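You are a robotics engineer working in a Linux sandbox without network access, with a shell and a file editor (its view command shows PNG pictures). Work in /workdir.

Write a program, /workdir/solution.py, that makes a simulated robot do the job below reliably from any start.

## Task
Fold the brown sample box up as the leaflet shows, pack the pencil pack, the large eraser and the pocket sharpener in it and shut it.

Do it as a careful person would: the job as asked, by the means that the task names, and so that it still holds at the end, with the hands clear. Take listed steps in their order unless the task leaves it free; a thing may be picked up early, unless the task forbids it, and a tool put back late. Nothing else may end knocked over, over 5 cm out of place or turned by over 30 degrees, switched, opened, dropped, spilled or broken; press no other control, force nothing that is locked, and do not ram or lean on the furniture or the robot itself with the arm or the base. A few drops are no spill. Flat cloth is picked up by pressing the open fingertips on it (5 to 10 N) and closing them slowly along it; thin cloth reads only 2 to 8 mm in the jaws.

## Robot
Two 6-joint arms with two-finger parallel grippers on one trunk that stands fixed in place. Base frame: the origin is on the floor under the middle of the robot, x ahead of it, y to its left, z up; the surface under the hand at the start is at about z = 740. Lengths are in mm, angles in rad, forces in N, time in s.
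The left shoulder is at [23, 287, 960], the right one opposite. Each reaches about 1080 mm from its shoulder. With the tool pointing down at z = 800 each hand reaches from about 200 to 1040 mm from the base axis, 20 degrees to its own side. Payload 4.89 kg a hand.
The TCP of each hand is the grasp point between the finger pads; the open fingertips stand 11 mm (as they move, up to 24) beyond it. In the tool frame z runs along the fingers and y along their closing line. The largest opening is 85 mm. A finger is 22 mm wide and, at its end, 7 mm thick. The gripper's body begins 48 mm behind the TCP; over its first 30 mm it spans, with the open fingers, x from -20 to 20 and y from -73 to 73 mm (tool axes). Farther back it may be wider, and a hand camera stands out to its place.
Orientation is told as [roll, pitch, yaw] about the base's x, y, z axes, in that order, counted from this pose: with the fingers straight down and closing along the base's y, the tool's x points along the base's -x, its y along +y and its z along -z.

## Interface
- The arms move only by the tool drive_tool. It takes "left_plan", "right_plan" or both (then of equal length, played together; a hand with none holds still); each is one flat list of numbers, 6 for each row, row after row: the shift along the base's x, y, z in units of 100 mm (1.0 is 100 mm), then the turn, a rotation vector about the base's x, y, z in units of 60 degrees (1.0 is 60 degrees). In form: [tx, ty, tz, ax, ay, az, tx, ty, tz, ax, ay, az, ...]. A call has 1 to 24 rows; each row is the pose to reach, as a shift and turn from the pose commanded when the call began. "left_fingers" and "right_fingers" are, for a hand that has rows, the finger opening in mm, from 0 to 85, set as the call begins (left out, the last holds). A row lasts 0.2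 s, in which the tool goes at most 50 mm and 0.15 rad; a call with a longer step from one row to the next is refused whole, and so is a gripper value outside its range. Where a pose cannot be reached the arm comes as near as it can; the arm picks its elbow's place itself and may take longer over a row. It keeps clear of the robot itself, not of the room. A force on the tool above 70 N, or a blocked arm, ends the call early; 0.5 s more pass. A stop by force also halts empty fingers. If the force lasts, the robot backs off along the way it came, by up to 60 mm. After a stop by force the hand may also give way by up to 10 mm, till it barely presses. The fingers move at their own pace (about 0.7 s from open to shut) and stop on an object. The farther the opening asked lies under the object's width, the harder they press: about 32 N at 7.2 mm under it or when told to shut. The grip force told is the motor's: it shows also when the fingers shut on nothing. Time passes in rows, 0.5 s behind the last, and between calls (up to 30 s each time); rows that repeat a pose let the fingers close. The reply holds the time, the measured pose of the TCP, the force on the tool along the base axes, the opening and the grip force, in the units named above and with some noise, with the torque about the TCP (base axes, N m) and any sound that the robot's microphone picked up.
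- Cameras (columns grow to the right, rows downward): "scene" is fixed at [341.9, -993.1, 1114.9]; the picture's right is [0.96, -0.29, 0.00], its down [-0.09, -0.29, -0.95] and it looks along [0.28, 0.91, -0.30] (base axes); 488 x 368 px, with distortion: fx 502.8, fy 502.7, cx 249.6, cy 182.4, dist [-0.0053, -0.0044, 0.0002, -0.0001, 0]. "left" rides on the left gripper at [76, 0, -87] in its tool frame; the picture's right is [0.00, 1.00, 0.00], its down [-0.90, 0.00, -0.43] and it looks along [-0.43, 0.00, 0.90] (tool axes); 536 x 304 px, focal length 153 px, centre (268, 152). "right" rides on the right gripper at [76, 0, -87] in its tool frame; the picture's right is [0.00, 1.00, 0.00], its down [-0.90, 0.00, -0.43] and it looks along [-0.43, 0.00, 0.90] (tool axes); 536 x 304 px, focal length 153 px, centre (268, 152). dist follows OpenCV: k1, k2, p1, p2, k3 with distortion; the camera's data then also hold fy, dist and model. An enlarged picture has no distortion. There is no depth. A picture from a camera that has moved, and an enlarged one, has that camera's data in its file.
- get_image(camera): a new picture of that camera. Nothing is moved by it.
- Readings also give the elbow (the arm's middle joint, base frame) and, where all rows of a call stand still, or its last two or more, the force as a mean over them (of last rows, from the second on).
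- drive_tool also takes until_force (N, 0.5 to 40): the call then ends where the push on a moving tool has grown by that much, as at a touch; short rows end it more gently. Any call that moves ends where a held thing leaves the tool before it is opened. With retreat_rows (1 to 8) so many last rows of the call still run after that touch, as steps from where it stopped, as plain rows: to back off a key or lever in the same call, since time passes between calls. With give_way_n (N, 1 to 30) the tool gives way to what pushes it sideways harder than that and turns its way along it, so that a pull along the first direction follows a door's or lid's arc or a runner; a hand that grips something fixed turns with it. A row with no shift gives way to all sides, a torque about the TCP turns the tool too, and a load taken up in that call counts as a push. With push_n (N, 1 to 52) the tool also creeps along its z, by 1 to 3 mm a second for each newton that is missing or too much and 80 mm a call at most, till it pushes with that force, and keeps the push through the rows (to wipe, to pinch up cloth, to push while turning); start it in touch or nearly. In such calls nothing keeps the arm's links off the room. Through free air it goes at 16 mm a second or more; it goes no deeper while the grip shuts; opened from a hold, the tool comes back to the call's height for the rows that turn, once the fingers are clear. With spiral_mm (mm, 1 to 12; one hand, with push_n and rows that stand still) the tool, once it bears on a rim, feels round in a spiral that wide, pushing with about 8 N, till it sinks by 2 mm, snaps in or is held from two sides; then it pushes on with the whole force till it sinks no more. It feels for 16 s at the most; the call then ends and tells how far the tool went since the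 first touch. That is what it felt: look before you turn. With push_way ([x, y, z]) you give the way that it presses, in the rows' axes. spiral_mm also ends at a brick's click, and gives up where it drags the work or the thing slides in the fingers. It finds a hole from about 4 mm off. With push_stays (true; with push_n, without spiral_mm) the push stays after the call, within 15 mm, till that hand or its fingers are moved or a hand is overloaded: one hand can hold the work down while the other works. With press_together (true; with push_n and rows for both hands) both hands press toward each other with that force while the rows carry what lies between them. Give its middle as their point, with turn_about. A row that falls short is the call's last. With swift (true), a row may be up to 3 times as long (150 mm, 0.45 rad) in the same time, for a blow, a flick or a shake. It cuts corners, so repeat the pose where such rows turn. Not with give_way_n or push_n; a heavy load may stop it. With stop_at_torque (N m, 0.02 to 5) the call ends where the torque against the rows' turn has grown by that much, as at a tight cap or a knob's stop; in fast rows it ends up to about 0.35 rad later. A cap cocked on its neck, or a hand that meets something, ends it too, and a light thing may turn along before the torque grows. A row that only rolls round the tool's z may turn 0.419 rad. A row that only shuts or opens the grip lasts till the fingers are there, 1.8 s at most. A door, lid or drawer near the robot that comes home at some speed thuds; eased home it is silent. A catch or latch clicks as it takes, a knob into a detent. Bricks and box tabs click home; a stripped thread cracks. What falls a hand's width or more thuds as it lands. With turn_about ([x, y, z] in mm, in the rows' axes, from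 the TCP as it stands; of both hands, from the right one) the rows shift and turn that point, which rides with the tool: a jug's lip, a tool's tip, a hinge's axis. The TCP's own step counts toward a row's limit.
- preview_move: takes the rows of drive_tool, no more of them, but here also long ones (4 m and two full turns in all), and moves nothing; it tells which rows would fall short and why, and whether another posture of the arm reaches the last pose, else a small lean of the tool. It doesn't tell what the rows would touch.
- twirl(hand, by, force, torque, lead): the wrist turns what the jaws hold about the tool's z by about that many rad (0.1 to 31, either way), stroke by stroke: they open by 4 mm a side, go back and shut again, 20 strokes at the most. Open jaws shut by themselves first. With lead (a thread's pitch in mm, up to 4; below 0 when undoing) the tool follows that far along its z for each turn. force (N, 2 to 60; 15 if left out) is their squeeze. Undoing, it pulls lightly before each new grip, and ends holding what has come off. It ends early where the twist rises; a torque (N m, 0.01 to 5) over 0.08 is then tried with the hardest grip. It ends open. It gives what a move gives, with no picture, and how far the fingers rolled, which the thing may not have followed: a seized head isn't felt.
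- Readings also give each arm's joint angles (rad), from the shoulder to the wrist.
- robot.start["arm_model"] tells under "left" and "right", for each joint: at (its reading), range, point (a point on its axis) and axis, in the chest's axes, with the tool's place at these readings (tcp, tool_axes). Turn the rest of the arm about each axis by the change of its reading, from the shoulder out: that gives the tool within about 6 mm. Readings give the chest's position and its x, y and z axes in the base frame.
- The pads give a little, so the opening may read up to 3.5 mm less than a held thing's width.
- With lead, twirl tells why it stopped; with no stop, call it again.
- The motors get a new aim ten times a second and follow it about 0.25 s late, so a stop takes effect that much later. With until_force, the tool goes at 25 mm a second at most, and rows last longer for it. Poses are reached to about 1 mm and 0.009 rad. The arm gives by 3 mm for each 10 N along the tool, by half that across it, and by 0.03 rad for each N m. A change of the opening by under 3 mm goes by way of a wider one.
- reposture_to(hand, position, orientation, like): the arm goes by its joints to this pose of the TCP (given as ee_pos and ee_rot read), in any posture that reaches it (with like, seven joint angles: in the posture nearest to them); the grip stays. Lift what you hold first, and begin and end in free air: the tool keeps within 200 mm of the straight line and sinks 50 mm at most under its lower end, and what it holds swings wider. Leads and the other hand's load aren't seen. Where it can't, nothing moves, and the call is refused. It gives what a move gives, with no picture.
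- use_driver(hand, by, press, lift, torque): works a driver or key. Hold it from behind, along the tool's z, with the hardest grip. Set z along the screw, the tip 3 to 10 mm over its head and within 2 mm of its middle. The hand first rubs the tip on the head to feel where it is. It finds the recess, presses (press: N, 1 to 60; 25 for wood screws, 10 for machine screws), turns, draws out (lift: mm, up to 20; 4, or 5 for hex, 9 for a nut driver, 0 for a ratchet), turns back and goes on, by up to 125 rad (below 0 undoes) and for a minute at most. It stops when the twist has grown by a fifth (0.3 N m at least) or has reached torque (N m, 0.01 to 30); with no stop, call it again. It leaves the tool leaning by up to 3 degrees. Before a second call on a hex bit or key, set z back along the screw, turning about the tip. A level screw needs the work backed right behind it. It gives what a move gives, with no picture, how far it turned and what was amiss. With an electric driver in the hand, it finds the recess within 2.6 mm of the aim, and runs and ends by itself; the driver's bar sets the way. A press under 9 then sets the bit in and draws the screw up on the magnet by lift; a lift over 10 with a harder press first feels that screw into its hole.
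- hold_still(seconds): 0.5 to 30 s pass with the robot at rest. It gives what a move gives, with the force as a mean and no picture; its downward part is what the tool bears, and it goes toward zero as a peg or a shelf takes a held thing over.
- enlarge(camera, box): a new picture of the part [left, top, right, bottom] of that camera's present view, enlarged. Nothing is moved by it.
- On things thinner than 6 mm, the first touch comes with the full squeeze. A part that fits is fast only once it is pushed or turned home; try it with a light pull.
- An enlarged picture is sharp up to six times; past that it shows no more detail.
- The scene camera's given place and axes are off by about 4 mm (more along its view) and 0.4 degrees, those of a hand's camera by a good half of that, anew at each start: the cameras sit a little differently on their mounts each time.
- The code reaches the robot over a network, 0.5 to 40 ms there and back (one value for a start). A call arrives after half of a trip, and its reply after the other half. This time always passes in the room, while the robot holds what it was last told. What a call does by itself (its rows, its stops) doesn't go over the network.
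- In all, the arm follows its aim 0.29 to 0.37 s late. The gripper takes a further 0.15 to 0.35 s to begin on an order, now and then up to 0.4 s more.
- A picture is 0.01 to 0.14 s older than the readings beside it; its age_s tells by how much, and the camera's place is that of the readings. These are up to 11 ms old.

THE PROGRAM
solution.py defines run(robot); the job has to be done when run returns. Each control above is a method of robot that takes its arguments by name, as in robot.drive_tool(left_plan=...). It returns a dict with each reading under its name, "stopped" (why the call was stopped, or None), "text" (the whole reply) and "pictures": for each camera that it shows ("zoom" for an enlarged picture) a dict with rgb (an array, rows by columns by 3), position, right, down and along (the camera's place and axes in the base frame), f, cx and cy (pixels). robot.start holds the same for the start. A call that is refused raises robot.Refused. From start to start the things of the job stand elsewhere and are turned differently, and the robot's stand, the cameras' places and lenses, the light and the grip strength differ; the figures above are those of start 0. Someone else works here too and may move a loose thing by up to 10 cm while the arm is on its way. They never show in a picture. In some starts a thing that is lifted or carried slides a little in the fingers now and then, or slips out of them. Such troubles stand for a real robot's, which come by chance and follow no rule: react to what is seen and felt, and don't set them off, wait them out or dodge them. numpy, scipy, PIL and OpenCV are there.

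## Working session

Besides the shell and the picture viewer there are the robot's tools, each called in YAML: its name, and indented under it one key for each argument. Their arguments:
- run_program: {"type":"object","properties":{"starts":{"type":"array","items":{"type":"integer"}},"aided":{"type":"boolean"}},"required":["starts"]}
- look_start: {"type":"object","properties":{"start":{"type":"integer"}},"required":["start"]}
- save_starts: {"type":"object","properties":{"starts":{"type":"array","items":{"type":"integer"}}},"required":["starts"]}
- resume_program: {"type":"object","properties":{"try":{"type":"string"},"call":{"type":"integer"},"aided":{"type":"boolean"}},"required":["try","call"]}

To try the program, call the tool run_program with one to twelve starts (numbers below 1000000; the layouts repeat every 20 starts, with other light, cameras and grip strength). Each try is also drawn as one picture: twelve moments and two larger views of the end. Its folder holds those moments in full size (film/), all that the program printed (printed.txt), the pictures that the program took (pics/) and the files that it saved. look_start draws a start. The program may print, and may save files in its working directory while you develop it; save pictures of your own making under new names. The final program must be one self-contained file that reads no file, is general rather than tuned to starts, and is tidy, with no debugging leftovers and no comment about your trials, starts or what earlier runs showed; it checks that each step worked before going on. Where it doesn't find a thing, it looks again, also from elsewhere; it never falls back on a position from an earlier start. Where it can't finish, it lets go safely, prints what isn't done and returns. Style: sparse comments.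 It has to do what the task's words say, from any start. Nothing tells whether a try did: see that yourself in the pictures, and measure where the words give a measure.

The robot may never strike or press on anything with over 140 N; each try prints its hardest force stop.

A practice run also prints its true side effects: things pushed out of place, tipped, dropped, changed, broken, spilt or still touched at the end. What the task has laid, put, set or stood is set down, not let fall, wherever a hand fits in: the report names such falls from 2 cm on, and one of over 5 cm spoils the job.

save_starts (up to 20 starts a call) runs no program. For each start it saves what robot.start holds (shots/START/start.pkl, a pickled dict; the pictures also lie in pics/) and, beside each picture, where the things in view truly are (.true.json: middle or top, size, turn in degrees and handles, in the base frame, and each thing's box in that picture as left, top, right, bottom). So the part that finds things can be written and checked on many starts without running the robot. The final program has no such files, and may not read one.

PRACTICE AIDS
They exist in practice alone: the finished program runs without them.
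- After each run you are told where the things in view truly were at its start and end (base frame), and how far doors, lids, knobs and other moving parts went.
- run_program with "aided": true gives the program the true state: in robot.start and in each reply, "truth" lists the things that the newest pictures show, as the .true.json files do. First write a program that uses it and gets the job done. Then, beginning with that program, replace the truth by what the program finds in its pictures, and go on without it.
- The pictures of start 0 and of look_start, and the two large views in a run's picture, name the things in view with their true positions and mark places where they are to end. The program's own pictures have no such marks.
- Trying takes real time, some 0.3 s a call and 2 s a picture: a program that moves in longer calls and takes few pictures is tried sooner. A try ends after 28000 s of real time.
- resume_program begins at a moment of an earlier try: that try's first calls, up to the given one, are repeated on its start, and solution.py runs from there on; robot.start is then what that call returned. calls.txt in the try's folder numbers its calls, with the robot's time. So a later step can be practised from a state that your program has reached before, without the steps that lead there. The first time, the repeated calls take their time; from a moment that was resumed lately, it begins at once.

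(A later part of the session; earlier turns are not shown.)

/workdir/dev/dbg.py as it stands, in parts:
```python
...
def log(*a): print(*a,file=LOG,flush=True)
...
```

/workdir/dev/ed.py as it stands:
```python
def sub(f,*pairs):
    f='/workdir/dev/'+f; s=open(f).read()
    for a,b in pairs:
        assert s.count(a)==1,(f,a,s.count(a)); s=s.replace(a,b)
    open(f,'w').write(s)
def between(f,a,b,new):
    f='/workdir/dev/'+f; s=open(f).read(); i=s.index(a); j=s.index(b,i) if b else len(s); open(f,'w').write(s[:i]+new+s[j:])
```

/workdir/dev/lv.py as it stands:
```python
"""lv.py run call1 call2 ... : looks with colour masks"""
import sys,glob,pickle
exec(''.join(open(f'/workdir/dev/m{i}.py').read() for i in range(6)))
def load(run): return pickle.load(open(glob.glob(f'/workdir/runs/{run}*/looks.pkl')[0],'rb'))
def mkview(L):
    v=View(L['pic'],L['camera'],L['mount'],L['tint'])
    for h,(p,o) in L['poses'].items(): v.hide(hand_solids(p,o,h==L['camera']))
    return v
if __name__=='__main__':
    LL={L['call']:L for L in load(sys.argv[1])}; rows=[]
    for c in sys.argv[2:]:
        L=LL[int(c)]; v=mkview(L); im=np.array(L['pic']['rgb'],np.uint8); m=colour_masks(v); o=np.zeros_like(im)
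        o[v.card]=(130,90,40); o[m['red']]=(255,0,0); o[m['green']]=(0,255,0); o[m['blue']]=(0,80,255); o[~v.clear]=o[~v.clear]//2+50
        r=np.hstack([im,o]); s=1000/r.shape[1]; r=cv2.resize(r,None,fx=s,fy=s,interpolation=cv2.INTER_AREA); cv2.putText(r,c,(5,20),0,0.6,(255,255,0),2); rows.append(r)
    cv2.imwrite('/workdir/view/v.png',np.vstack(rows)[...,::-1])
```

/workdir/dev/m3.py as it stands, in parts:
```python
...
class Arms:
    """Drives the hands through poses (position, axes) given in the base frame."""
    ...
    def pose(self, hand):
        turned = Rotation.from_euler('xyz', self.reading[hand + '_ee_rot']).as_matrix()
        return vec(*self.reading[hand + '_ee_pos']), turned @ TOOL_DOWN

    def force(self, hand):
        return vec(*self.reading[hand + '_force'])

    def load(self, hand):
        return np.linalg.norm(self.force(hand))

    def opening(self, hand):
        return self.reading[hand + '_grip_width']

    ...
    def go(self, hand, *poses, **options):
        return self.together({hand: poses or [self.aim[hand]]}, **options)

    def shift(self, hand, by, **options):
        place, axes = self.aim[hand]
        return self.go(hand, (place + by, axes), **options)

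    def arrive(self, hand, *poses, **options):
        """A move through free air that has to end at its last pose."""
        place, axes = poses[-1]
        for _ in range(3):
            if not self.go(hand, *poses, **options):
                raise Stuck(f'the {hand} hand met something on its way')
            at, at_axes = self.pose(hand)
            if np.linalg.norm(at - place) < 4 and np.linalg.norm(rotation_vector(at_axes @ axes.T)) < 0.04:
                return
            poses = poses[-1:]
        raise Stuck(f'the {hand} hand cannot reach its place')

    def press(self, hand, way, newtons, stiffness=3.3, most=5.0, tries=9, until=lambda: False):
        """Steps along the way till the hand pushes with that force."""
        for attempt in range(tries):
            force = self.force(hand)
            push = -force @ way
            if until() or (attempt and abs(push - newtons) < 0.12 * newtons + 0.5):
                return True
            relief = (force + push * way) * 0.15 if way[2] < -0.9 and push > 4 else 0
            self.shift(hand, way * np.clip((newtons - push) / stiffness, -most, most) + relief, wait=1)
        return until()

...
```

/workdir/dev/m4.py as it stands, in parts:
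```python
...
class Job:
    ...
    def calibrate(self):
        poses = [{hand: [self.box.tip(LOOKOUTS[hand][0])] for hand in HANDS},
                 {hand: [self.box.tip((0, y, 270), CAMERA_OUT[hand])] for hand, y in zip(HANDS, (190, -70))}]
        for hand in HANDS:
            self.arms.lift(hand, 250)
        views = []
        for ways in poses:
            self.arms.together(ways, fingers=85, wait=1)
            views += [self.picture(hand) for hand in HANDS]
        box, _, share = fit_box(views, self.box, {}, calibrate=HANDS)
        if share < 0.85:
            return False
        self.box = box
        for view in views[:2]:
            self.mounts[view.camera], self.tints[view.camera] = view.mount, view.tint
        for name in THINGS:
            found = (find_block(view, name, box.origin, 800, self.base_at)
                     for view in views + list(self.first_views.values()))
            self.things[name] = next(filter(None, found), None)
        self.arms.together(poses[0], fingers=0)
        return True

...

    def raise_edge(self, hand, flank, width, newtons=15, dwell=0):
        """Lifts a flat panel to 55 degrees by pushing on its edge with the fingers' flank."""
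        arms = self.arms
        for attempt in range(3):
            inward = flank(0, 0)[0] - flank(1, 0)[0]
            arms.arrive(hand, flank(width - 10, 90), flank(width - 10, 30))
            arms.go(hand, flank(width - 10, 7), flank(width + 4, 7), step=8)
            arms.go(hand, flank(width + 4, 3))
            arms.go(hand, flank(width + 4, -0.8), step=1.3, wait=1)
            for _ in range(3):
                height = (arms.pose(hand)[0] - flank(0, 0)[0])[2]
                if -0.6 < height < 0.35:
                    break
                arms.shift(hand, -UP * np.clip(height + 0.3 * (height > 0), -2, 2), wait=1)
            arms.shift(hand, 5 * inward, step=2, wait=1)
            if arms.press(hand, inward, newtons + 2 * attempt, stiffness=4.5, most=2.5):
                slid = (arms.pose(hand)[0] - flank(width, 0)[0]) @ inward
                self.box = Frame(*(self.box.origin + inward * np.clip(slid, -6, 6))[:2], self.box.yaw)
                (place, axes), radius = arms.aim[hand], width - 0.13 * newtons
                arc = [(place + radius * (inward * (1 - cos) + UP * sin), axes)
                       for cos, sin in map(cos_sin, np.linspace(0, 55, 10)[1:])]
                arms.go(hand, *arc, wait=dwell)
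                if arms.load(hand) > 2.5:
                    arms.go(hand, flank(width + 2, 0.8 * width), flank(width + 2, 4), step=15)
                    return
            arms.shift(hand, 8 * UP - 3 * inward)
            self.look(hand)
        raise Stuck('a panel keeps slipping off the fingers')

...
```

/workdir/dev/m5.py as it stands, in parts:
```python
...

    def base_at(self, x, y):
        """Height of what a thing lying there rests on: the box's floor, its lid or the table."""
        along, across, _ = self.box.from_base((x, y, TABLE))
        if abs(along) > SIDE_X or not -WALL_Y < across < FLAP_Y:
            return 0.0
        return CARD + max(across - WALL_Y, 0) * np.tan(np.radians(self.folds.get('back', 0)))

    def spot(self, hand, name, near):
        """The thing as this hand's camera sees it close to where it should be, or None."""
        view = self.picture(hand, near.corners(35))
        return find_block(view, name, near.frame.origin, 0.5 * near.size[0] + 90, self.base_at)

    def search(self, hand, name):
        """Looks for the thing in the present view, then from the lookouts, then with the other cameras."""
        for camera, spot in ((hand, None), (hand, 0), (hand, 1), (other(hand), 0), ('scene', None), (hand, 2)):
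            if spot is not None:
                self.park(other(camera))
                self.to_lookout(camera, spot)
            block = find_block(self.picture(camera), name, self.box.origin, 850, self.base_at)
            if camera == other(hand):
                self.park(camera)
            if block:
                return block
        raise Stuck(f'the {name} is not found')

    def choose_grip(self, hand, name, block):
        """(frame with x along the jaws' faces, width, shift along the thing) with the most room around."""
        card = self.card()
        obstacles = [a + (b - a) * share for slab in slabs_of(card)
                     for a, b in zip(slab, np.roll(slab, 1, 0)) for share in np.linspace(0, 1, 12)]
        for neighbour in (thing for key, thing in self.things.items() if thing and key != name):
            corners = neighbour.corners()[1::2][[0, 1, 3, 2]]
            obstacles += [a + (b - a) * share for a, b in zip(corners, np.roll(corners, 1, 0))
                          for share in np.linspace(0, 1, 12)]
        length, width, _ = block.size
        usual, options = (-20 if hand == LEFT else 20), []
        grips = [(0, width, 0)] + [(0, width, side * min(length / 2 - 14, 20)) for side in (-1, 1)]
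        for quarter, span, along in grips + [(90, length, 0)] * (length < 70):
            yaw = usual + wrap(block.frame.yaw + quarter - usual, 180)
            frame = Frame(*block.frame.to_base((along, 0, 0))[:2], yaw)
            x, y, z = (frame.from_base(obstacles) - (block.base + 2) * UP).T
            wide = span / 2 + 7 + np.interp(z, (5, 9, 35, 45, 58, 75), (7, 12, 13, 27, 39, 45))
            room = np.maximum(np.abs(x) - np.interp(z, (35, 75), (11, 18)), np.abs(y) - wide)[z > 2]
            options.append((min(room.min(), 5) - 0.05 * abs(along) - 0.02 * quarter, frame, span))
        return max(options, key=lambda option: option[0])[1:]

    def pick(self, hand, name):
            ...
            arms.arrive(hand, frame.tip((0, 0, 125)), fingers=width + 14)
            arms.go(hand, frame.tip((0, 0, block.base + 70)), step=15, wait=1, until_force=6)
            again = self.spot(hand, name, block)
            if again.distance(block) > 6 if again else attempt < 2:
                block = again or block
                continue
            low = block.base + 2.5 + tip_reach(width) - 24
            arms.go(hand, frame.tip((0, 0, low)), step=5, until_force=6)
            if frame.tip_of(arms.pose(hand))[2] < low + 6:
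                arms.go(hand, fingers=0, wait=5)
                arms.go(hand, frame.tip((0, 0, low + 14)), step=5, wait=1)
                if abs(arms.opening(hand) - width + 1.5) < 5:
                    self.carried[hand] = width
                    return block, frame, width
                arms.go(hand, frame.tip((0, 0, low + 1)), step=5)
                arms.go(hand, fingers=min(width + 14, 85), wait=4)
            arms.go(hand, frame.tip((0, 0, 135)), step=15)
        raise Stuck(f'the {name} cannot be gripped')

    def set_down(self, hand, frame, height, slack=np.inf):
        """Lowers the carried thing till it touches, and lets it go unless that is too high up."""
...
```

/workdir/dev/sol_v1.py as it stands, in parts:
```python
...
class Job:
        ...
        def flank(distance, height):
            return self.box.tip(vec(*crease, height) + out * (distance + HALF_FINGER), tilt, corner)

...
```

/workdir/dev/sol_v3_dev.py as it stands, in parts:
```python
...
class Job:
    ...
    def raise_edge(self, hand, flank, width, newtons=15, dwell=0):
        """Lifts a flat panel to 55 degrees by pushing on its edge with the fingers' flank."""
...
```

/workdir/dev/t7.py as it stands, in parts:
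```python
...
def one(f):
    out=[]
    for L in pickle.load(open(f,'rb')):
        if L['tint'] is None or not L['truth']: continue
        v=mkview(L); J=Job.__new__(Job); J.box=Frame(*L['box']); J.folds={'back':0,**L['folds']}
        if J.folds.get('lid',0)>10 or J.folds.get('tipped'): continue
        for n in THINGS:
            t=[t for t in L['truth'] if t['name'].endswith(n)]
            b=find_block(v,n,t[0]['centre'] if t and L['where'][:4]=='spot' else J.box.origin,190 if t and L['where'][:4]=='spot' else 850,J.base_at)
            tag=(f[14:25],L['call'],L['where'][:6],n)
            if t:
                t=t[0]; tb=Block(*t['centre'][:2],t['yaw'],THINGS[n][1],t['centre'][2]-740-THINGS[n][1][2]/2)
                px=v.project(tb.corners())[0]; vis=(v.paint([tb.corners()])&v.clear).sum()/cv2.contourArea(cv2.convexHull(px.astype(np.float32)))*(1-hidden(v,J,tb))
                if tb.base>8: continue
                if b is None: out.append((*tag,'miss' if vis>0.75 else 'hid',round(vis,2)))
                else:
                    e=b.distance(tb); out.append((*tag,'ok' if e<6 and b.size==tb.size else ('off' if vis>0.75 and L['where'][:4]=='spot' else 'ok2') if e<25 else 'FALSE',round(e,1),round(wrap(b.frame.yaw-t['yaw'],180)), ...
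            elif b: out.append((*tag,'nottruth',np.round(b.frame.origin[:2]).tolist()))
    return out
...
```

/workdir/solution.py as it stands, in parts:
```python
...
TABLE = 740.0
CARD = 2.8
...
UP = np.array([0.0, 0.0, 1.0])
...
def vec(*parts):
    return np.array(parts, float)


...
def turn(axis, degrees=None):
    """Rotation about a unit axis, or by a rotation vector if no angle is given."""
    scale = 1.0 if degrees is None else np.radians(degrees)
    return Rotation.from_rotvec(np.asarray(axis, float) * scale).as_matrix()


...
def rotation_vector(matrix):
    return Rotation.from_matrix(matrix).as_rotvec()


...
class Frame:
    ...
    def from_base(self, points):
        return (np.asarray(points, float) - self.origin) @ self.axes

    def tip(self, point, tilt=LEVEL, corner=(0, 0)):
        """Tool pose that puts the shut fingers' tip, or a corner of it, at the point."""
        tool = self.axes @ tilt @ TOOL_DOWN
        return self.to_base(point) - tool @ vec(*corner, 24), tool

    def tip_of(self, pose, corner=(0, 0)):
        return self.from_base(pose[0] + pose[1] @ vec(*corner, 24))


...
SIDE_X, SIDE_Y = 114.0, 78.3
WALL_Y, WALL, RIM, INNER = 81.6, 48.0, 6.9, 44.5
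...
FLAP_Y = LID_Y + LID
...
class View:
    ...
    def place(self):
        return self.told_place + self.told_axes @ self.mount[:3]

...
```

```bash
cd /workdir; for s in 10 13 14; do echo "# $s"; sed -n '/step 9/,/step 10/p' runs/054_start$s/log.txt | cut -c1-130 | sed -n 3,22p; done
```

```text
# 10
#310 t556 arrive:536<pick:1050  L(-165.5,376.5,136.1)F(0,-0,0) B-0.9,-0.6,+0.0 
   block sharpener left ('-166.5,376.2', 73, (48, 32, 18), 0) err -0.1,-0.2,9.0 1
#312 t557 arrive:536<pick:1055  L(-166.3,376.5,126.4)F(0,-0,0)w46.0 B-0.9,-0.6,+0.0 
#313 t560 pick:1056<carry:1087  L(-166.8,375.7,70.8)F(0,0,0)w46.0 B-0.9,-0.6,+0.0 
   block sharpener left ('-166.3,375.7', 74, (48, 32, 18), 0) err 0.4,0.1,9.0 0
#315 t564 pick:1062<carry:1087  L(-166.7,376.0,2.1)F(-0,-1,-0)w46.0 B-0.9,-0.6,+0.0 
#316 t566 pick:1064<carry:1087  L(-166.8,376.0,2.1)F(0,0,0) B-0.9,-0.6,+0.0 
#317 t568 pick:1065<carry:1087  L(-167.9,375.5,15.1)F(-0,0,0) B-0.9,-0.6,+0.0 
#318 t569 pick:1069<carry:1087  L(-166.7,376.1,2.9)F(1,-0,0) B-0.9,-0.6,+0.0 
#319 t571 pick:1070<carry:1087  L(-166.8,376.1,2.9)F(1,0,-0)w46.1 B-0.9,-0.6,+0.0 
#320 t573 pick:1071<carry:1087  L(-166.4,376.2,134.4)F(-0,0,-1)w46.1 B-0.9,-0.6,+0.0 
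#321 t575 arrive:536<pick:1050  L(-167.3,375.2,135.3)F(-0,-0,-0) B-0.9,-0.6,+0.0 
   block sharpener left ('-82.5,373.3', 68, (48, 32, 18), 0) err 0.8,-0.6,9.0 0
#323 t580 arrive:536<pick:1055  L(-82.6,374.2,125.1)F(-1,0,-0)w45.7 B-0.9,-0.6,+0.0 
#324 t584 pick:1056<carry:1087  L(-83.0,373.4,70.3)F(0,-0,1)w45.7 B-0.9,-0.6,+0.0 
   block sharpener left ('-81.3,373.8', 68, (48, 32, 18), 0) err 0.0,0.4,9.0 0
#326 t587 pick:1062<carry:1087  L(-82.6,373.5,0.5)F(0,-0,0)w45.7 B-0.9,-0.6,+0.0 
#327 t589 pick:1064<carry:1087  L(-82.5,373.7,0.6)F(-1,0,0)w31.9 B-0.9,-0.6,+0.0 
#328 t591 pick:1065<carry:1087  L(-82.2,373.5,14.7)F(0,-0,1)w31.9 B-0.9,-0.6,+0.0 
#329 t593 carry:1096<pack:1117  L(-81.0,372.5,96.7)F(-0,0,-0)w31.9 B-0.9,-0.6,+0.0 
# 13
#300 t557 arrive:536<pick:1050  L(206.4,392.9,135.7)F(0,0,0) B+0.7,-0.6,+0.2 
   block sharpener left ('203.9,391.7', 12, (48, 32, 18), 0) err -0.4,1.0,9.0 0
#302 t559 arrive:536<pick:1055  L(204.0,392.0,125.6)F(0,0,1)w46.0 B+0.7,-0.6,+0.2 
#303 t562 pick:1056<carry:1087  L(204.1,391.9,69.8)F(-1,-0,-1)w46.0 B+0.7,-0.6,+0.2 
   block sharpener left ('204.4,391.7', 11, (48, 32, 18), 0) err -0.9,1.0,9.0 1
#305 t566 pick:1062<carry:1087  L(204.3,391.6,1.8)F(0,-1,0)w46.0 B+0.7,-0.6,+0.2 
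#306 t568 pick:1064<carry:1087  L(204.3,391.6,1.7)F(0,-1,1) B+0.7,-0.6,+0.2 
#307 t569 pick:1065<carry:1087  L(204.3,391.5,15.8)F(-1,-0,0) B+0.7,-0.6,+0.2 
#308 t571 pick:1069<carry:1087  L(204.2,391.7,3.1)F(-0,1,-0) B+0.7,-0.6,+0.2 
#309 t573 pick:1070<carry:1087  L(204.2,391.7,3.2)F(-0,0,-1)w46.5 B+0.7,-0.6,+0.2 
#310 t576 pick:1071<carry:1087  L(203.5,391.0,135.4)F(0,1,0)w46.5 B+0.7,-0.6,+0.2 
#311 t577 arrive:536<pick:1050  L(204.4,391.5,134.8)F(-1,0,-1) B+0.7,-0.6,+0.2 
   block sharpener left ('170.3,462.1', 15, (48, 32, 18), 0) err -1.0,1.4,9.0 -1
#313 t580 arrive:536<pick:1055  L(170.6,461.8,124.6)F(-0,-1,-1)w46.8 B+0.7,-0.6,+0.2 
#314 t582 pick:1056<carry:1087  L(170.3,461.7,70.0)F(-0,-0,-0)w46.8 B+0.7,-0.6,+0.2 
   block sharpener left ('169.8,462.4', 15, (48, 32, 18), 0) err -0.6,0.9,9.0 -1
#316 t587 pick:1062<carry:1087  L(170.6,461.6,2.1)F(1,1,-0)w46.8 B+0.7,-0.6,+0.2 
#317 t590 pick:1064<carry:1087  L(169.9,462.2,2.3)F(0,-0,-0)w31.9 B+0.7,-0.6,+0.2 
#318 t591 pick:1065<carry:1087  L(170.2,463.0,16.0)F(0,0,-0)w31.9 B+0.7,-0.6,+0.2 
#319 t593 carry:1096<pack:1117  L(170.6,461.9,95.1)F(1,0,-0)w31.9 B+0.7,-0.6,+0.2 
# 14
#303 t564 arrive:536<pick:1050  L(74.5,499.2,135.6)F(-1,-1,-0) B-0.0,-0.2,-0.4 
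   block sharpener left ('73.5,499.2', 6, (48, 32, 18), 0) err -0.9,1.1,9.0 -0
#305 t566 arrive:536<pick:1055  L(73.4,499.1,125.7)F(0,0,0)w46.3 B-0.0,-0.2,-0.4 
#306 t569 pick:1056<carry:1087  L(73.4,499.1,70.1)F(0,0,0)w46.3 B-0.0,-0.2,-0.4 
   block sharpener left ('73.1,499.2', 6, (48, 32, 18), 0) err -0.5,1.1,9.0 -0
#308 t572 pick:1062<carry:1087  L(73.7,499.0,1.2)F(-0,-0,0)w46.3 B-0.0,-0.2,-0.4 
#309 t575 pick:1064<carry:1087  L(73.7,499.0,1.3)F(-0,-0,-0)w32.1 B-0.0,-0.2,-0.4 
#310 t576 pick:1065<carry:1087  L(72.9,499.7,15.7)F(-1,-0,-1)w32.1 B-0.0,-0.2,-0.4 
#311 t578 carry:1096<pack:1117  L(72.7,498.8,95.4)F(1,-0,0)w32.1 B-0.0,-0.2,-0.4 
#312 t582 carry:1096<pack:1117 STOP L(45.7,255.7,95.5)F(-0,0,0) B-0.0,-0.2,-0.4 heard: thud stopped in row 15 (left hand): the hel
#314 t584 lift:570<pack:1118  L(45.2,256.7,136.1)F(-1,0,-0) B-0.0,-0.2,-0.4 
#315 t586 pack:1119<persist:1201  L(45.3,256.6,136.4)F(-0,0,0) B-0.0,-0.2,-0.4 
#316 t588 to_lookout:657<look:663  L(0.2,240.8,270.4)F(0,-0,0) B-0.0,-0.2,-0.4 
   fit #317 share 0.99 moved -0.1,0.0,-0.0 back:12 wing1:91 wing-1:91 flap:58
   look left B+0.1,-0.2,-0.4 bw=12 fw=89 iw=96 lbe=91 lfe=90 llw=90 lf=56 rbe=90 rlw=91 wt=83
   block sharpener left ('53.9,336.7', 154, (48, 32, 18), 0) err -0.3,-0.6,9.0 2
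#319 t592 arrive:536<pick:1050  L(54.5,337.2,134.5)F(0,0,0) B+0.1,-0.2,-0.4 
   block sharpener left ('54.8,337.4', 157, (48, 32, 18), 0) err 0.2,0.3,9.0 -1
#321 t594 arrive:536<pick:1055  L(54.0,337.1,125.4)F(-0,-1,1)w61.8 B+0.1,-0.2,-0.4 
#322 t597 pick:1056<carry:1087  L(54.7,337.5,69.9)F(0,-0,0)w61.8 B+0.1,-0.2,-0.4 
```

```bash
cd /workdir; sed -n '/step 2/,/step 3/p' runs/054_start11/log.txt | cut -c1-140 | sed -n 1,40p; grep -c "raise_edge.*<fold" runs/054*/log.txt | tr '\n' ' '; grep -n "arrive" runs/054*/log.txt | awk -F'[ :]' '{k=$1" "$6$7; if(k==p) c++; p=k} END{print c}'
```

```text
=== step 2 fold_sides () call 7
#8 t12 arrive:536<pin:723  R(1.4,-15.2,61.3)F(-0,-1,1) B+0.6,+0.0,-0.2 
#9 t16 pin:724<fold_sides:815 STOP R(-0.5,-13.9,5.2)F(0,-0,1) B+0.6,+0.0,-0.2 
#10 t17 press:552<hold:557  R(-0.0,-14.1,4.4)F(-3,2,9) B+1.5,-0.4,-0.2 
#11 t18 press:552<hold:557  R(-0.0,-14.2,4.0)F(-6,2,23) B+1.5,-0.4,-0.2 
#12 t19 press:552<hold:557  R(-0.1,-14.2,3.9)F(-3,3,28) B+1.5,-0.4,-0.2 
#13 t20 press:552<hold:557  R(-0.0,-14.2,3.9)F(-2,2,33) B+1.5,-0.4,-0.2 
#14 t22 to_lookout:657<look:663  L(-0.6,239.5,270.0)F(0,-0,-0) r(-0.0,-14.2,3.9)F(-2,2,32) B+1.5,-0.4,-0.2 
   fit #15 share 1.00 moved 0.6,0.5,0.0
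   look left B+0.9,-0.9,-0.2
#16 t24 fold:818<fold_sides:822  L(114.0,134.8,131.0)F(-0,0,1) r(-0.7,-14.7,3.9)F(-3,3,32) B+0.9,-0.9,-0.2 
#17 t25 arrive:536<raise_edge:755  L(164.4,6.8,33.3)F(0,1,-0) r(-0.7,-14.7,3.9)F(-3,3,33) B+0.9,-0.9,-0.2 
#18 t27 raise_edge:756<fold_panel:785  L(177.1,7.7,8.4)F(-0,0,1) r(-0.7,-14.7,3.9)F(-3,2,33) B+0.9,-0.9,-0.2 
#19 t28 raise_edge:757<fold_panel:785  L(176.3,8.2,4.6)F(0,-0,-0) r(-0.7,-14.7,3.9)F(-3,3,32) B+0.9,-0.9,-0.2 
#20 t29 raise_edge:758<fold_panel:785  L(176.9,8.3,1.1)F(-1,-1,1) r(-0.7,-14.7,3.9)F(-2,2,32) B+0.9,-0.9,-0.2 
#21 t30 raise_edge:763<fold_panel:785  L(176.9,8.3,1.1)F(0,0,2) r(-0.6,-14.8,3.9)F(-2,2,32) B+0.9,-0.9,-0.2 
#22 t31 raise_edge:763<fold_panel:785  L(176.9,9.4,1.9)F(0,-0,0) r(-0.6,-14.8,3.9)F(-2,2,32) B+0.9,-0.9,-0.2 
#23 t33 raise_edge:764<fold_panel:785  L(173.6,8.1,3.1)F(10,-3,-1) r(-0.6,-14.8,3.9)F(-3,2,32) B+0.9,-0.9,-0.2 
#24 t34 press:552<raise_edge:765  L(173.7,8.3,3.5)F(11,-0,-1) r(-0.7,-14.7,3.9)F(-3,2,32) B+0.9,-0.9,-0.2 
#25 t35 press:552<raise_edge:765  L(173.6,8.3,3.5)F(11,-1,-1) r(-0.7,-14.8,3.9)F(-4,2,33) B+0.9,-0.9,-0.2 
#26 t36 press:552<raise_edge:765  L(173.0,8.4,4.1)F(13,-3,-1) r(-1.0,-14.8,3.9)F(-4,2,33) B+0.9,-0.9,-0.2 
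#27 t38 raise_edge:771<fold_panel:785  L(148.1,6.8,39.0)F(0,-0,-1) r(-1.1,-14.8,3.9)F(-4,2,33) B+0.7,-0.9,-0.2 rs=3 
#28 t39 raise_edge:775<fold_panel:785  L(150.6,7.8,47.1)F(-0,-0,-2) r(-1.1,-14.8,3.9)F(-4,1,32) B+0.7,-0.9,-0.2 
#29 t42 to_lookout:657<look:663  L(-0.8,241.3,268.5)F(-0,-0,0) r(-1.1,-14.8,3.9)F(-3,2,31) B+0.7,-0.9,-0.2 
   fit #30 share 1.00 moved -0.4,0.2,0.2
   look left B+1.1,-1.1,-0.4 rs=3
#31 t45 arrive:536<raise_edge:755  L(161.6,6.6,31.5)F(0,0,-1) r(-0.8,-15.0,3.9)F(-2,1,32) B+1.1,-1.1,-0.4 
#32 t47 raise_edge:756<fold_panel:785  L(176.8,8.4,8.9)F(-1,-1,0) r(-0.7,-15.0,3.9)F(-1,2,32) B+1.1,-1.1,-0.4 
#33 t48 raise_edge:757<fold_panel:785  L(177.6,8.2,5.0)F(1,-0,0) r(-0.7,-15.0,3.9)F(-3,2,32) B+1.1,-1.1,-0.4 
#34 t49 raise_edge:758<fold_panel:785  L(177.9,8.5,1.1)F(1,-0,0) r(-0.7,-15.0,3.9)F(-3,3,32) B+1.1,-1.1,-0.4 
#35 t50 raise_edge:763<fold_panel:785  L(177.7,7.5,1.9)F(-1,-1,-1) r(-0.7,-15.0,3.9)F(-2,2,32) B+1.1,-1.1,-0.4 
#36 t51 raise_edge:764<fold_panel:785  L(173.5,8.5,2.0)F(3,-1,1) r(-0.7,-15.0,3.9)F(-3,2,32) B+1.1,-1.1,-0.4 
#37 t52 press:552<raise_edge:765  L(173.4,8.6,2.5)F(9,-0,1) r(-0.7,-15.0,3.9)F(-3,1,33) B+1.1,-1.1,-0.4 
#38 t53 press:552<raise_edge:765  L(173.3,8.9,4.2)F(13,-3,1) r(-0.8,-15.0,3.9)F(-3,2,32) B+1.1,-1.1,-0.4 rs=5 
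#39 t54 press:552<raise_edge:765  L(173.2,8.9,4.9)F(14,-2,-0) r(-0.9,-15.0,3.9)F(-3,2,34) B+0.1,-0.7,-0.4 
#40 t55 press:552<raise_edge:765  L(172.8,9.1,4.9)F(16,-1,1) r(-1.2,-15.0,3.9)F(-4,2,33) B+0.1,-0.7,+0.6 
#41 t58 raise_edge:771<fold_panel:785  L(149.9,8.9,41.8)F(7,2,3) r(-1.0,-15.2,3.9)F(-4,1,32) B+0.2,-0.7,+0.6 rs=60 
#42 t59 raise_edge:773<fold_panel:785  L(175.3,8.9,6.4)F(1,-1,-0) r(-1.0,-15.2,3.9)F(-5,1,33) B+0.2,-0.7,+0.6 rs=27 
#43 t63 fold_panel:793<fold:819  L(99.5,8.4,25.3)F(7,-1,11) r(-1.0,-15.3,3.9)F(-4,2,32) B+0.2,-0.7,+0.6 rbe=-8 rfe=-8 rs=139 
#45 t71 fold_panel:795<fold:819  L(148.7,9.4,93.5)F(-0,-1,-1) r(-0.9,-15.3,3.9)F(-3,1,32) B+0.2,-0.7,+0.6 rbe=-5 rfe=-5 rs=83 
runs/054_start10/log.txt:37 runs/054_start11/log.txt:49 runs/054_start12/log.txt:38 runs/054_start13/log.txt:37 runs/054_start14/log.txt:36 runs/054_start16/log.txt:37 runs/054_start17/log.txt:37 runs/054_start18/log.txt:38 45
```

```bash
cd /workdir/dev; python3 - <<'E'
from ed import sub, between
sub('m3.py',("            poses = poses[-1:]\n","            if self.load(hand) < 2:\n                self.aim[hand] = at, at_axes\n            poses = poses[-1:]\n"),
("tries=9, until=lambda: False):","tries=9, until=lambda: False, aside=lambda: 0):"),
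("if way[2] < -0.9 and push > 4 else 0\n","if way[2] < -0.9 and push > 4 else aside()\n"))
between('m4.py',"    def raise_edge","                slid =",'''    def raise_edge(self, hand, flank, width, newtons=15, dwell=0):
        """Lifts a flat panel to 55 degrees by pushing on its edge with the fingers' flank."""
        arms = self.arms

        def height():
            return (arms.pose(hand)[0] - flank(0, 0)[0])[2]

        def back_down():
            return -UP * np.clip(height() - lowest - 0.2, 0, 1.5) * (arms.force(hand)[2] < 4)

        for attempt in range(3):
            inward = flank(0, 0)[0] - flank(1, 0)[0]
            arms.arrive(hand, flank(width - 10, 90), flank(width - 10, 30))
            arms.go(hand, flank(width - 10, 7), flank(width + 4, 7), step=8)
            arms.go(hand, flank(width + 4, 3))
            arms.go(hand, flank(width + 4, -0.8), step=1.3, wait=1)
            for _ in range(3):
                if height() > 0.35 and arms.force(hand)[2] < 4:
                    arms.shift(hand, -UP * min(height() + 0.3, 2), step=1.3, wait=1)
            lowest = min(height(), 0)
            arms.shift(hand, 5 * inward, step=2, wait=1)
            if arms.press(hand, inward, newtons + 2 * attempt, stiffness=4.5, most=2.5, aside=back_down):
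''')
between('m5.py',"    def base_at","    def spot",'''    def ground(self, name):
        """The function that gives the height of what this thing would rest on at a place."""
        def base_at(x, y):
            along, across, _ = self.box.from_base((x, y, TABLE))
            if abs(along) > SIDE_X or not -WALL_Y < across < FLAP_Y:
                return 0.0
            for thing in self.neighbours(name):
                if (np.abs(thing.frame.from_base((x, y, TABLE))) < vec(*thing.size) / 2).all():
                    return thing.base + thing.size[2]
            return CARD + max(across - WALL_Y, 0) * np.tan(np.radians(self.folds.get('back', 0)))
        return base_at

    def neighbours(self, name):
        return [thing for key, thing in self.things.items() if thing and key != name]

''')
sub('m5.py',("+ 90, self.base_at)","+ 90, self.ground(name))"),("850, self.base_at)","850, self.ground(name))"),
("        for neighbour in (thing for key, thing in self.things.items() if thing and key != name):","        for neighbour in self.neighbours(name):"))
sub('m4.py',("800, self.base_at)","800, self.ground(name))"))
between('m5.py',"            if frame.tip_of(arms.pose(hand))[2] < low + 6:","            arms.go(hand, frame.tip((0, 0, 135)), step=15)",'''            reached = frame.tip_of(arms.pose(hand))[2]
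            if reached < low + 22:
                if reached > low + 3:
                    low = reached + 3.5
                    arms.go(hand, frame.tip((0, 0, low)))
                arms.go(hand, fingers=0, wait=5)
                arms.go(hand, frame.tip((0, 0, low + 14)), step=5, wait=1)
                if abs(arms.opening(hand) - width + 1.5) < 5:
                    self.carried[hand] = width
                    return block, frame, width
                if arms.opening(hand) > 8:
                    self.carried[hand] = arms.opening(hand)
                    self.set_down(hand, frame, low)
''')
E
sed -i 's/J.base_at/J.ground(n)/; s/J=Job.__new__(Job);/J=Job.__new__(Job); J.things={};/' t7.py lv2.py
cat >> dbg.py <<'E'
DROPS={}
_go=Arms.go
def _godrop(s,hand,*poses,**k):
    f=sys._getframe(1); J=JOB[0]
    if f.f_code.co_name=='carry' and f.f_locals.get('frame') is f.f_locals.get('target') and DROPS.get(f.f_locals['name']) and hand in J.carried:
        y=DROPS[f.f_locals['name']].pop(0); (p,a),(q,b)=s.aim[hand],poses[0]; y0,y1=J.box.from_base(p)[1],J.box.from_base(q)[1]; t=(y-y0)/(y1-y0+1e-6)
        if 0<t<=1.05:
            _go(s,hand,(p+(q-p)*t,turn(rotation_vector(b@a.T)*t)@a),**k); _go(s,hand,fingers=J.carried[hand]+16,wait=4); log('   DROPPED'); _go(s,hand,fingers=0,wait=4); return False
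    return _go(s,hand,*poses,**k)
Arms.go=_godrop
E
cd ..; dev/B 054_start17 7 9; echo "DROPS.update({'pencil pack':[-84],'eraser':[200,42],'sharpener':[120,20]})" >> solution.py
```

```text
/workdir/runs/054_start17 call 258
```

resume_program:
  try: "054_start17"
  call: 258
  aided: true

```text
start 17: the program ran to its end; ended at 854 s after 249 calls; force stops 0; side effects: sb eraser was dropped, not set down; large eraser was let fall 8 cm into its place; picture: runs/055_start17/film.png
truly, at the start (base frame, mm): brown sample box middle [562.0, 1.0, 741.0], turned -8.0 degrees; pencil pack middle [548.0, -368.0, 748.0], turned -6.0 degrees; brown sample box inside top [562.0, 2.0, 743.0], turned -8.0 degrees; large eraser middle [387.0, 268.0, 748.0], turned -108.0 degrees; pocket sharpener middle [708.0, 373.0, 749.0], turned -161.0 degrees; brown sample box inner wall middle [541.0, -158.0, 741.0], turned to -0.0 degrees (shut 90.0, open 0.0); brown sample box right front ear middle [685.0, -124.0, 741.0], turned to -0.0 degrees (shut 90.0, open 0.0); brown sample box lid flap middle [602.0, 300.0, 741.0], turned to 0.0 degrees (shut 90.0, open 0.0); brown sample box wall top middle [545.0, -131.0, 741.0], turned to -0.0 degrees (shut 90.0, open 0.0); brown sample box front wall middle [548.0, -104.0, 741.0], turned to -0.0 degrees (shut 90.0, open 0.0); brown sample box left lid wing middle [463.0, 225.0, 741.0], turned to 0.0 degrees (shut 90.0, open 0.0); brown sample box lid middle [589.0, 205.0, 741.0], turned to 0.0 degrees (shut 90.0, open 0.0); brown sample box right side middle [699.0, -18.0, 741.0], turned to 0.0 degrees (shut 90.0, open 0.0); brown sample box back wall middle [576.0, 105.0, 741.0], turned to -0.0 degrees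 (shut 90.0, open 0.0); brown sample box left back ear middle [439.0, 123.0, 741.0], turned to 0.0 degrees (shut 90.0, open 0.0); brown sample box right lid wing middle [717.0, 191.0, 741.0], turned to 0.0 degrees (shut 90.0, open 0.0)
truly, at the end (base frame, mm): brown sample box middle [566.0, 5.0, 741.0], turned -8.0 degrees; pencil pack middle [572.0, 42.0, 751.0], turned -8.0 degrees; brown sample box inside top [566.0, 6.0, 743.0], turned -8.0 degrees; large eraser middle [477.0, 52.0, 775.0], turned -82.0 degrees; pocket sharpener middle [708.0, 373.0, 749.0], turned -161.0 degrees; brown sample box left side middle [453.0, 20.0, 766.0], turned to 89.4 degrees (shut 90.0, open 0.0); brown sample box left back ear middle [490.0, 96.0, 766.0], turned to 85.5 degrees (shut 90.0, open 0.0); brown sample box wall top middle [555.0, -73.0, 790.0], turned to 81.1 degrees (shut 90.0, open 0.0); brown sample box left front ear middle [471.0, -62.0, 766.0], turned to 89.6 degrees (shut 90.0, open 0.0); brown sample box inner wall middle [556.0, -69.0, 767.0], turned to 97.9 degrees (shut 90.0, open 0.0); brown sample box front wall middle [555.0, -76.0, 766.0], turned to 89.5 degrees (shut 90.0, open 0.0); brown sample box back wall middle [580.0, 109.0, 747.0], turned to 13.7 degrees (shut 90.0, open 0.0); brown sample box left lid wing middle [485.0, 219.0, 789.0], turned to 91.3 degrees (shut 90.0, open 0.0); brown sample box right back ear middle [663.0, 71.0, 766.0], turned to 88.8 degrees (shut 90.0, open 0.0); brown sample box right front ear middle [640.0, -85.0, 766.0], turned to 89.6 degrees (shut 90.0, open 0.0); brown sample box right side middle [679.0, -11.0, 766.0], turned to 88.8 degrees (shut 90.0, open 0.0)
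truly, parts that move: brown sample box inner wall turns from 90 (shut) to 0 (open) degrees: -0 at the start, -0 to 124.5 on the way, 97.9 at the end; brown sample box right front ear turns from 90 (shut) to 0 (open) degrees: -0 at the start, -24.4 to 159 on the way, 89.6 at the end; brown sample box lid flap turns from 90 (shut) to 0 (open) degrees: 0 at the start, 0 to 101.8 on the way, 57 at the end; brown sample box wall top turns from 90 (shut) to 0 (open) degrees: -0 at the start, -0 to 82.2 on the way, 81.1 at the end; brown sample box front wall turns from 90 (shut) to 0 (open) degrees: -0 at the start, -0.3 to 90.7 on the way, 89.5 at the end; brown sample box left lid wing turns from 90 (shut) to 0 (open) degrees: 0 at the start, 0 to 155.3 on the way, 91.3 at the end; brown sample box lid turns from 90 (shut) to 0 (open) degrees: 0 at the start, -0.9 to 2.5 on the way, -0.9 at the end; brown sample box right side turns from 90 (shut) to 0 (open) degrees: 0 at the start, 0 to 145 on the way, 88.8 at the end
Stopped: the eraser cannot be gripped. Not done: packing the eraser; packing the sharpener; shutting the lid
```

```bash
cd /workdir; cat > dev/P <<'E'
#!/bin/bash
# packing log, short
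grep -E "===|block|DROP|FAIL|STOP|heard|pick:.*w|look " /workdir/runs/$1*/log.txt | grep -v arrive | sed -E 's/ B[-+][^ ]*//; s/<[a-z_]+:[0-9]+//' | cut -c1-${2:-125}
E
chmod +x dev/P; dev/P 055 | head -90
```

```text
=== step 7 pack ('pencil pack',) call 258
   block pencil pack right ('29.4,-364.9', -5, (195, 47, 17), 0) err -1.2,-2.2,8.0 -1
#263 t469 _godrop:1356  R(29.6,-365.1,71.2)F(-1,0,-0)w61.2 
   block pencil pack right ('29.0,-365.1', -5, (195, 47, 17), 0) err -0.8,-2.0,8.0 -1
#265 t473 _godrop:1356  R(29.6,-365.5,-0.3)F(0,-0,-0)w61.2 
#266 t475 _godrop:1356  R(29.5,-365.7,-0.1)F(0,0,0)w46.0 
#267 t476 _godrop:1356  R(29.8,-364.7,14.3)F(0,-0,-1)w46.0 
   DROPPED
   look right fw=90 iw=98 lfe=90 llw=91 ls=89 lf=57 rfe=90 rlw=88 rs=89 wt=81
   block pencil pack right ('8.1,-126.1', -8, (195, 47, 17), 0) err -0.1,-2.2,8.0 1
   block pencil pack right ('9.2,-127.0', 173, (195, 47, 17), 0) err 1.2,1.3,8.0 0
#281 t500 _godrop:1356  R(8.7,-126.9,70.8)F(-0,-0,-1)w61.2 
   block pencil pack right ('9.6,-126.9', 173, (195, 47, 17), 0) err 1.6,1.4,8.0 0
#283 t502 _godrop:1356 STOP R(9.4,-125.9,37.7)F(0,-0,2)w61.2 
#284 t504 _godrop:1356  R(10.3,-127.9,135.5)F(0,-0,-1)w61.2 
   block pencil pack right ('8.9,-127.1', -7, (195, 47, 17), 0) err -0.9,-1.2,8.0 0
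#288 t510 _godrop:1356  R(10.0,-128.1,70.3)F(1,-0,-0)w61.2 
   block pencil pack right ('9.1,-127.4', 173, (195, 47, 17), 0) err 1.1,0.9,8.0 0
#290 t514 _godrop:1356 STOP R(8.6,-125.6,5.8)F(-0,-1,1)w61.2 bw=14 
#291 t515 _godrop:1356  R(8.0,-127.4,9.6)F(0,-0,-1)w61.2 
#292 t518 _godrop:1356  R(8.1,-127.4,9.8)F(-0,-0,-0)w46.0 
#293 t519 _godrop:1356  R(9.1,-128.1,24.5)F(1,-0,-1)w46.0 
#296 t527 _godrop:1356 STOP R(-0.0,41.6,12.9)F(1,-0,1)w46.0 
   block pencil pack right ('2.4,42.8', 172, (195, 47, 17), 3) err 1.7,1.6,11.0 0
   look right fw=90 iw=98 lfe=90 llw=91 ls=89 lf=57 rfe=90 rlw=88 rs=89 wt=81
=== step 8 pack ('eraser',) call 303
   block eraser left ('-212.8,237.4', 72, (68, 31, 17), 0) err -0.4,-1.1,8.0 0
#308 t550 _godrop:1356  L(-213.2,236.0,69.7)F(-0,-1,0)w45.5 
   block eraser left ('-212.6,236.5', 72, (68, 31, 17), 0) err 0.5,-0.8,8.0 -0
#310 t555 _godrop:1356  L(-212.1,237.2,2.5)F(-0,-0,0)w45.5 
#311 t557 _godrop:1356  L(-212.1,237.1,2.6)F(-0,-0,0)w31.1 
#312 t558 _godrop:1356  L(-213.3,236.5,16.4)F(1,1,-0)w31.1 
#315 t564 _godrop:1355  L(-188.9,198.8,99.8)F(-0,-0,-1)w46.6 heard: thud 
   DROPPED
   look left bw=14 fw=90 iw=98 lbe=89 lfe=90 llw=91 lf=57 rbe=89 rlw=88 wt=81
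   block eraser left None [396.0, 227.0, 755.0]
   block eraser left None [396.0, 227.0, 755.0]
   block eraser left ('-198.9,196.5', 98, (68, 17, 31), 0) err 0.9,-1.1,15.0 0
   block eraser left ('-199.2,197.4', 98, (68, 17, 31), 0) err -0.0,-1.1,15.0 0
#332 t587 _godrop:1356  L(-199.6,196.5,70.5)F(-1,-1,0)w31.6 
   block eraser left None [396.0, 227.0, 755.0]
   block eraser left ('-198.9,197.7', 98, (68, 17, 31), 0) err -0.3,-0.8,15.0 0
#338 t595 _godrop:1356  L(-198.6,196.9,69.7)F(1,0,-0)w31.7 
   block eraser left None [396.0, 227.0, 755.0]
   block eraser left ('-199.3,197.4', 98, (68, 17, 31), 0) err -0.0,-1.3,15.0 0
#344 t603 _godrop:1356  L(-198.7,199.0,69.6)F(0,1,-0)w31.1 
   block eraser left None [396.0, 227.0, 755.0]
#346 t606 _godrop:1356  L(-198.8,197.7,3.7)F(1,-1,-0)w31.1 
#347 t609 _godrop:1356  L(-198.7,197.6,3.7)F(-1,0,-0)w17.2 
#348 t610 _godrop:1356  L(-198.8,197.2,17.9)F(0,-1,-1)w17.2 
   DROPPED
   look left bw=14 fw=90 iw=98 lbe=86 lfe=90 llw=91 lf=57 rbe=89 rlw=88 wt=81
   block eraser left None [477.0, 52.0, 775.0]
   block eraser left None [477.0, 52.0, 775.0]
   block eraser left None [477.0, 52.0, 775.0]
   block eraser right ('-95.2,34.8', 96, (68, 17, 31), 20) err -0.4,-0.4,35.0 2
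   block eraser left ('-93.1,29.4', 97, (68, 17, 31), 3) err 5.3,0.3,35.0 1
#372 t645 _godrop:1356  L(-88.5,9.5,72.5)F(-0,-0,-0)w31.1 
   block eraser left ('-92.3,26.5', 97, (68, 17, 31), 3) err 8.3,0.4,35.0 1
#374 t648 _godrop:1356 STOP L(-87.6,10.2,42.7)F(1,-1,1)w31.1 
#375 t650 _godrop:1356  L(-89.6,9.9,135.8)F(0,-0,2)w31.1 
   block eraser left ('-93.7,28.8', 97, (68, 17, 31), 3) err 5.7,-0.4,35.0 1
#379 t656 _godrop:1356  L(-88.6,9.4,73.0)F(-0,1,0)w31.6 
   block eraser left ('-93.6,29.0', 98, (68, 17, 31), 3) err 5.6,-0.4,35.0 0
#381 t659 _godrop:1356 STOP L(-88.9,9.4,42.9)F(0,-0,1)w31.6 
#382 t661 _godrop:1356  L(-88.8,9.6,135.2)F(0,0,-0)w31.6 
   block eraser left ('-93.3,28.6', 98, (68, 17, 31), 3) err 6.0,-0.1,35.0 0
#386 t667 _godrop:1356  L(-87.2,8.3,72.9)F(-1,-0,0)w31.0 
   block eraser left ('-92.8,26.7', 97, (68, 17, 31), 3) err 8.0,-0.0,35.0 1
#388 t669 _godrop:1356 STOP L(-87.6,9.3,42.6)F(0,-0,1)w31.0 
#389 t671 _godrop:1356  L(-90.0,10.1,135.4)F(0,-0,-1)w31.0 
   block eraser left ('-94.1,28.7', 98, (68, 17, 31), 3) err 5.7,-0.9,35.0 0
#393 t678 _godrop:1356  L(-87.8,9.3,72.3)F(-0,0,-0)w31.5 
   block eraser left ('-93.1,25.7', 98, (68, 17, 31), 3) err 8.9,-0.8,35.0 0
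#395 t680 _godrop:1356 STOP L(-88.3,9.4,42.8)F(0,1,0)w31.5 
#396 t682 _godrop:1356  L(-90.3,9.2,134.6)F(0,-0,-0)w31.5 
   block eraser left ('-93.6,29.0', 98, (68, 17, 31), 3) err 5.6,-0.4,35.0 0
#400 t688 _godrop:1356  L(-87.9,9.6,72.9)F(-0,0,0)w31.6 
   block eraser left ('-92.8,27.1', 98, (68, 17, 31), 3) err 7.6,-0.1,35.0 0
#402 t690 _godrop:1356 STOP L(-87.2,9.3,42.8)F(0,0,2)w31.6 
#403 t692 _godrop:1356  L(-89.4,9.9,135.4)F(-1,-0,0)w31.6 
   block eraser left ('-93.3,28.7', 98, (68, 17, 31), 3) err 5.9,-0.1,35.0 0
#407 t699 _godrop:1356  L(-88.5,9.6,72.2)F(-0,-0,0)w31.3 
   block eraser left ('-92.7,26.9', 98, (68, 17, 31), 3) err 7.9,-0.0,35.0 0
#409 t701 _godrop:1356 STOP L(-88.0,9.8,42.8)F(0,1,1)w31.3 
#410 t703 _godrop:1356  L(-88.2,8.7,134.9)F(0,1,-0)w31.3 
FAIL Stuck('the eraser cannot be gripped')
   look right fw=90 iw=98 lfe=90 llw=91 ls=89 lf=57 rfe=90 rlw=88 rs=89 wt=81
=== step 8 pack ('eraser',) call 415
   block eraser left ('-93.1,28.1', 98, (68, 17, 31), 3) err 6.1,-0.3,35.0 0
```

```bash
cd /workdir; python3 - <<'E'
import pickle
print([(L['call'],L['where'][:6],L['camera'][0]) for L in pickle.load(open('/workdir/runs/055_start17/looks.pkl','rb'))][:36])
E
```

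```text
[(261, 'spot:1', 'r'), (264, 'spot:1', 'r'), (276, 'look:6', 'r'), (277, 'search', 'r'), (279, 'spot:1', 'r'), (282, 'spot:1', 'r'), (286, 'spot:1', 'r'), (289, 'spot:1', 'r'), (301, 'spot:1', 'r'), (303, 'look:6', 'r'), (306, 'spot:1', 'l'), (309, 'spot:1', 'l'), (321, 'look:6', 'l'), (322, 'search', 'l'), (325, 'search', 'l'), (328, 'search', 'l'), (330, 'spot:1', 'l'), (333, 'spot:1', 'l'), (336, 'spot:1', 'l'), (339, 'spot:1', 'l'), (342, 'spot:1', 'l'), (345, 'spot:1', 'l'), (357, 'look:6', 'l'), (358, 'search', 'l'), (361, 'search', 'l'), (364, 'search', 'l'), (367, 'search', 'r'), (370, 'spot:1', 'l'), (373, 'spot:1', 'l'), (377, 'spot:1', 'l'), (380, 'spot:1', 'l'), (384, 'spot:1', 'l'), (387, 'spot:1', 'l'), (391, 'spot:1', 'l'), (394, 'spot:1', 'l'), (398, 'spot:1', 'l')]
```

```bash
cd /workdir; python3 dev/lv2.py 055_start17:282 055_start17:322 055_start17:325 055_start17:333 055_start17:358 055_start17:370
```

```text
(no output)
```

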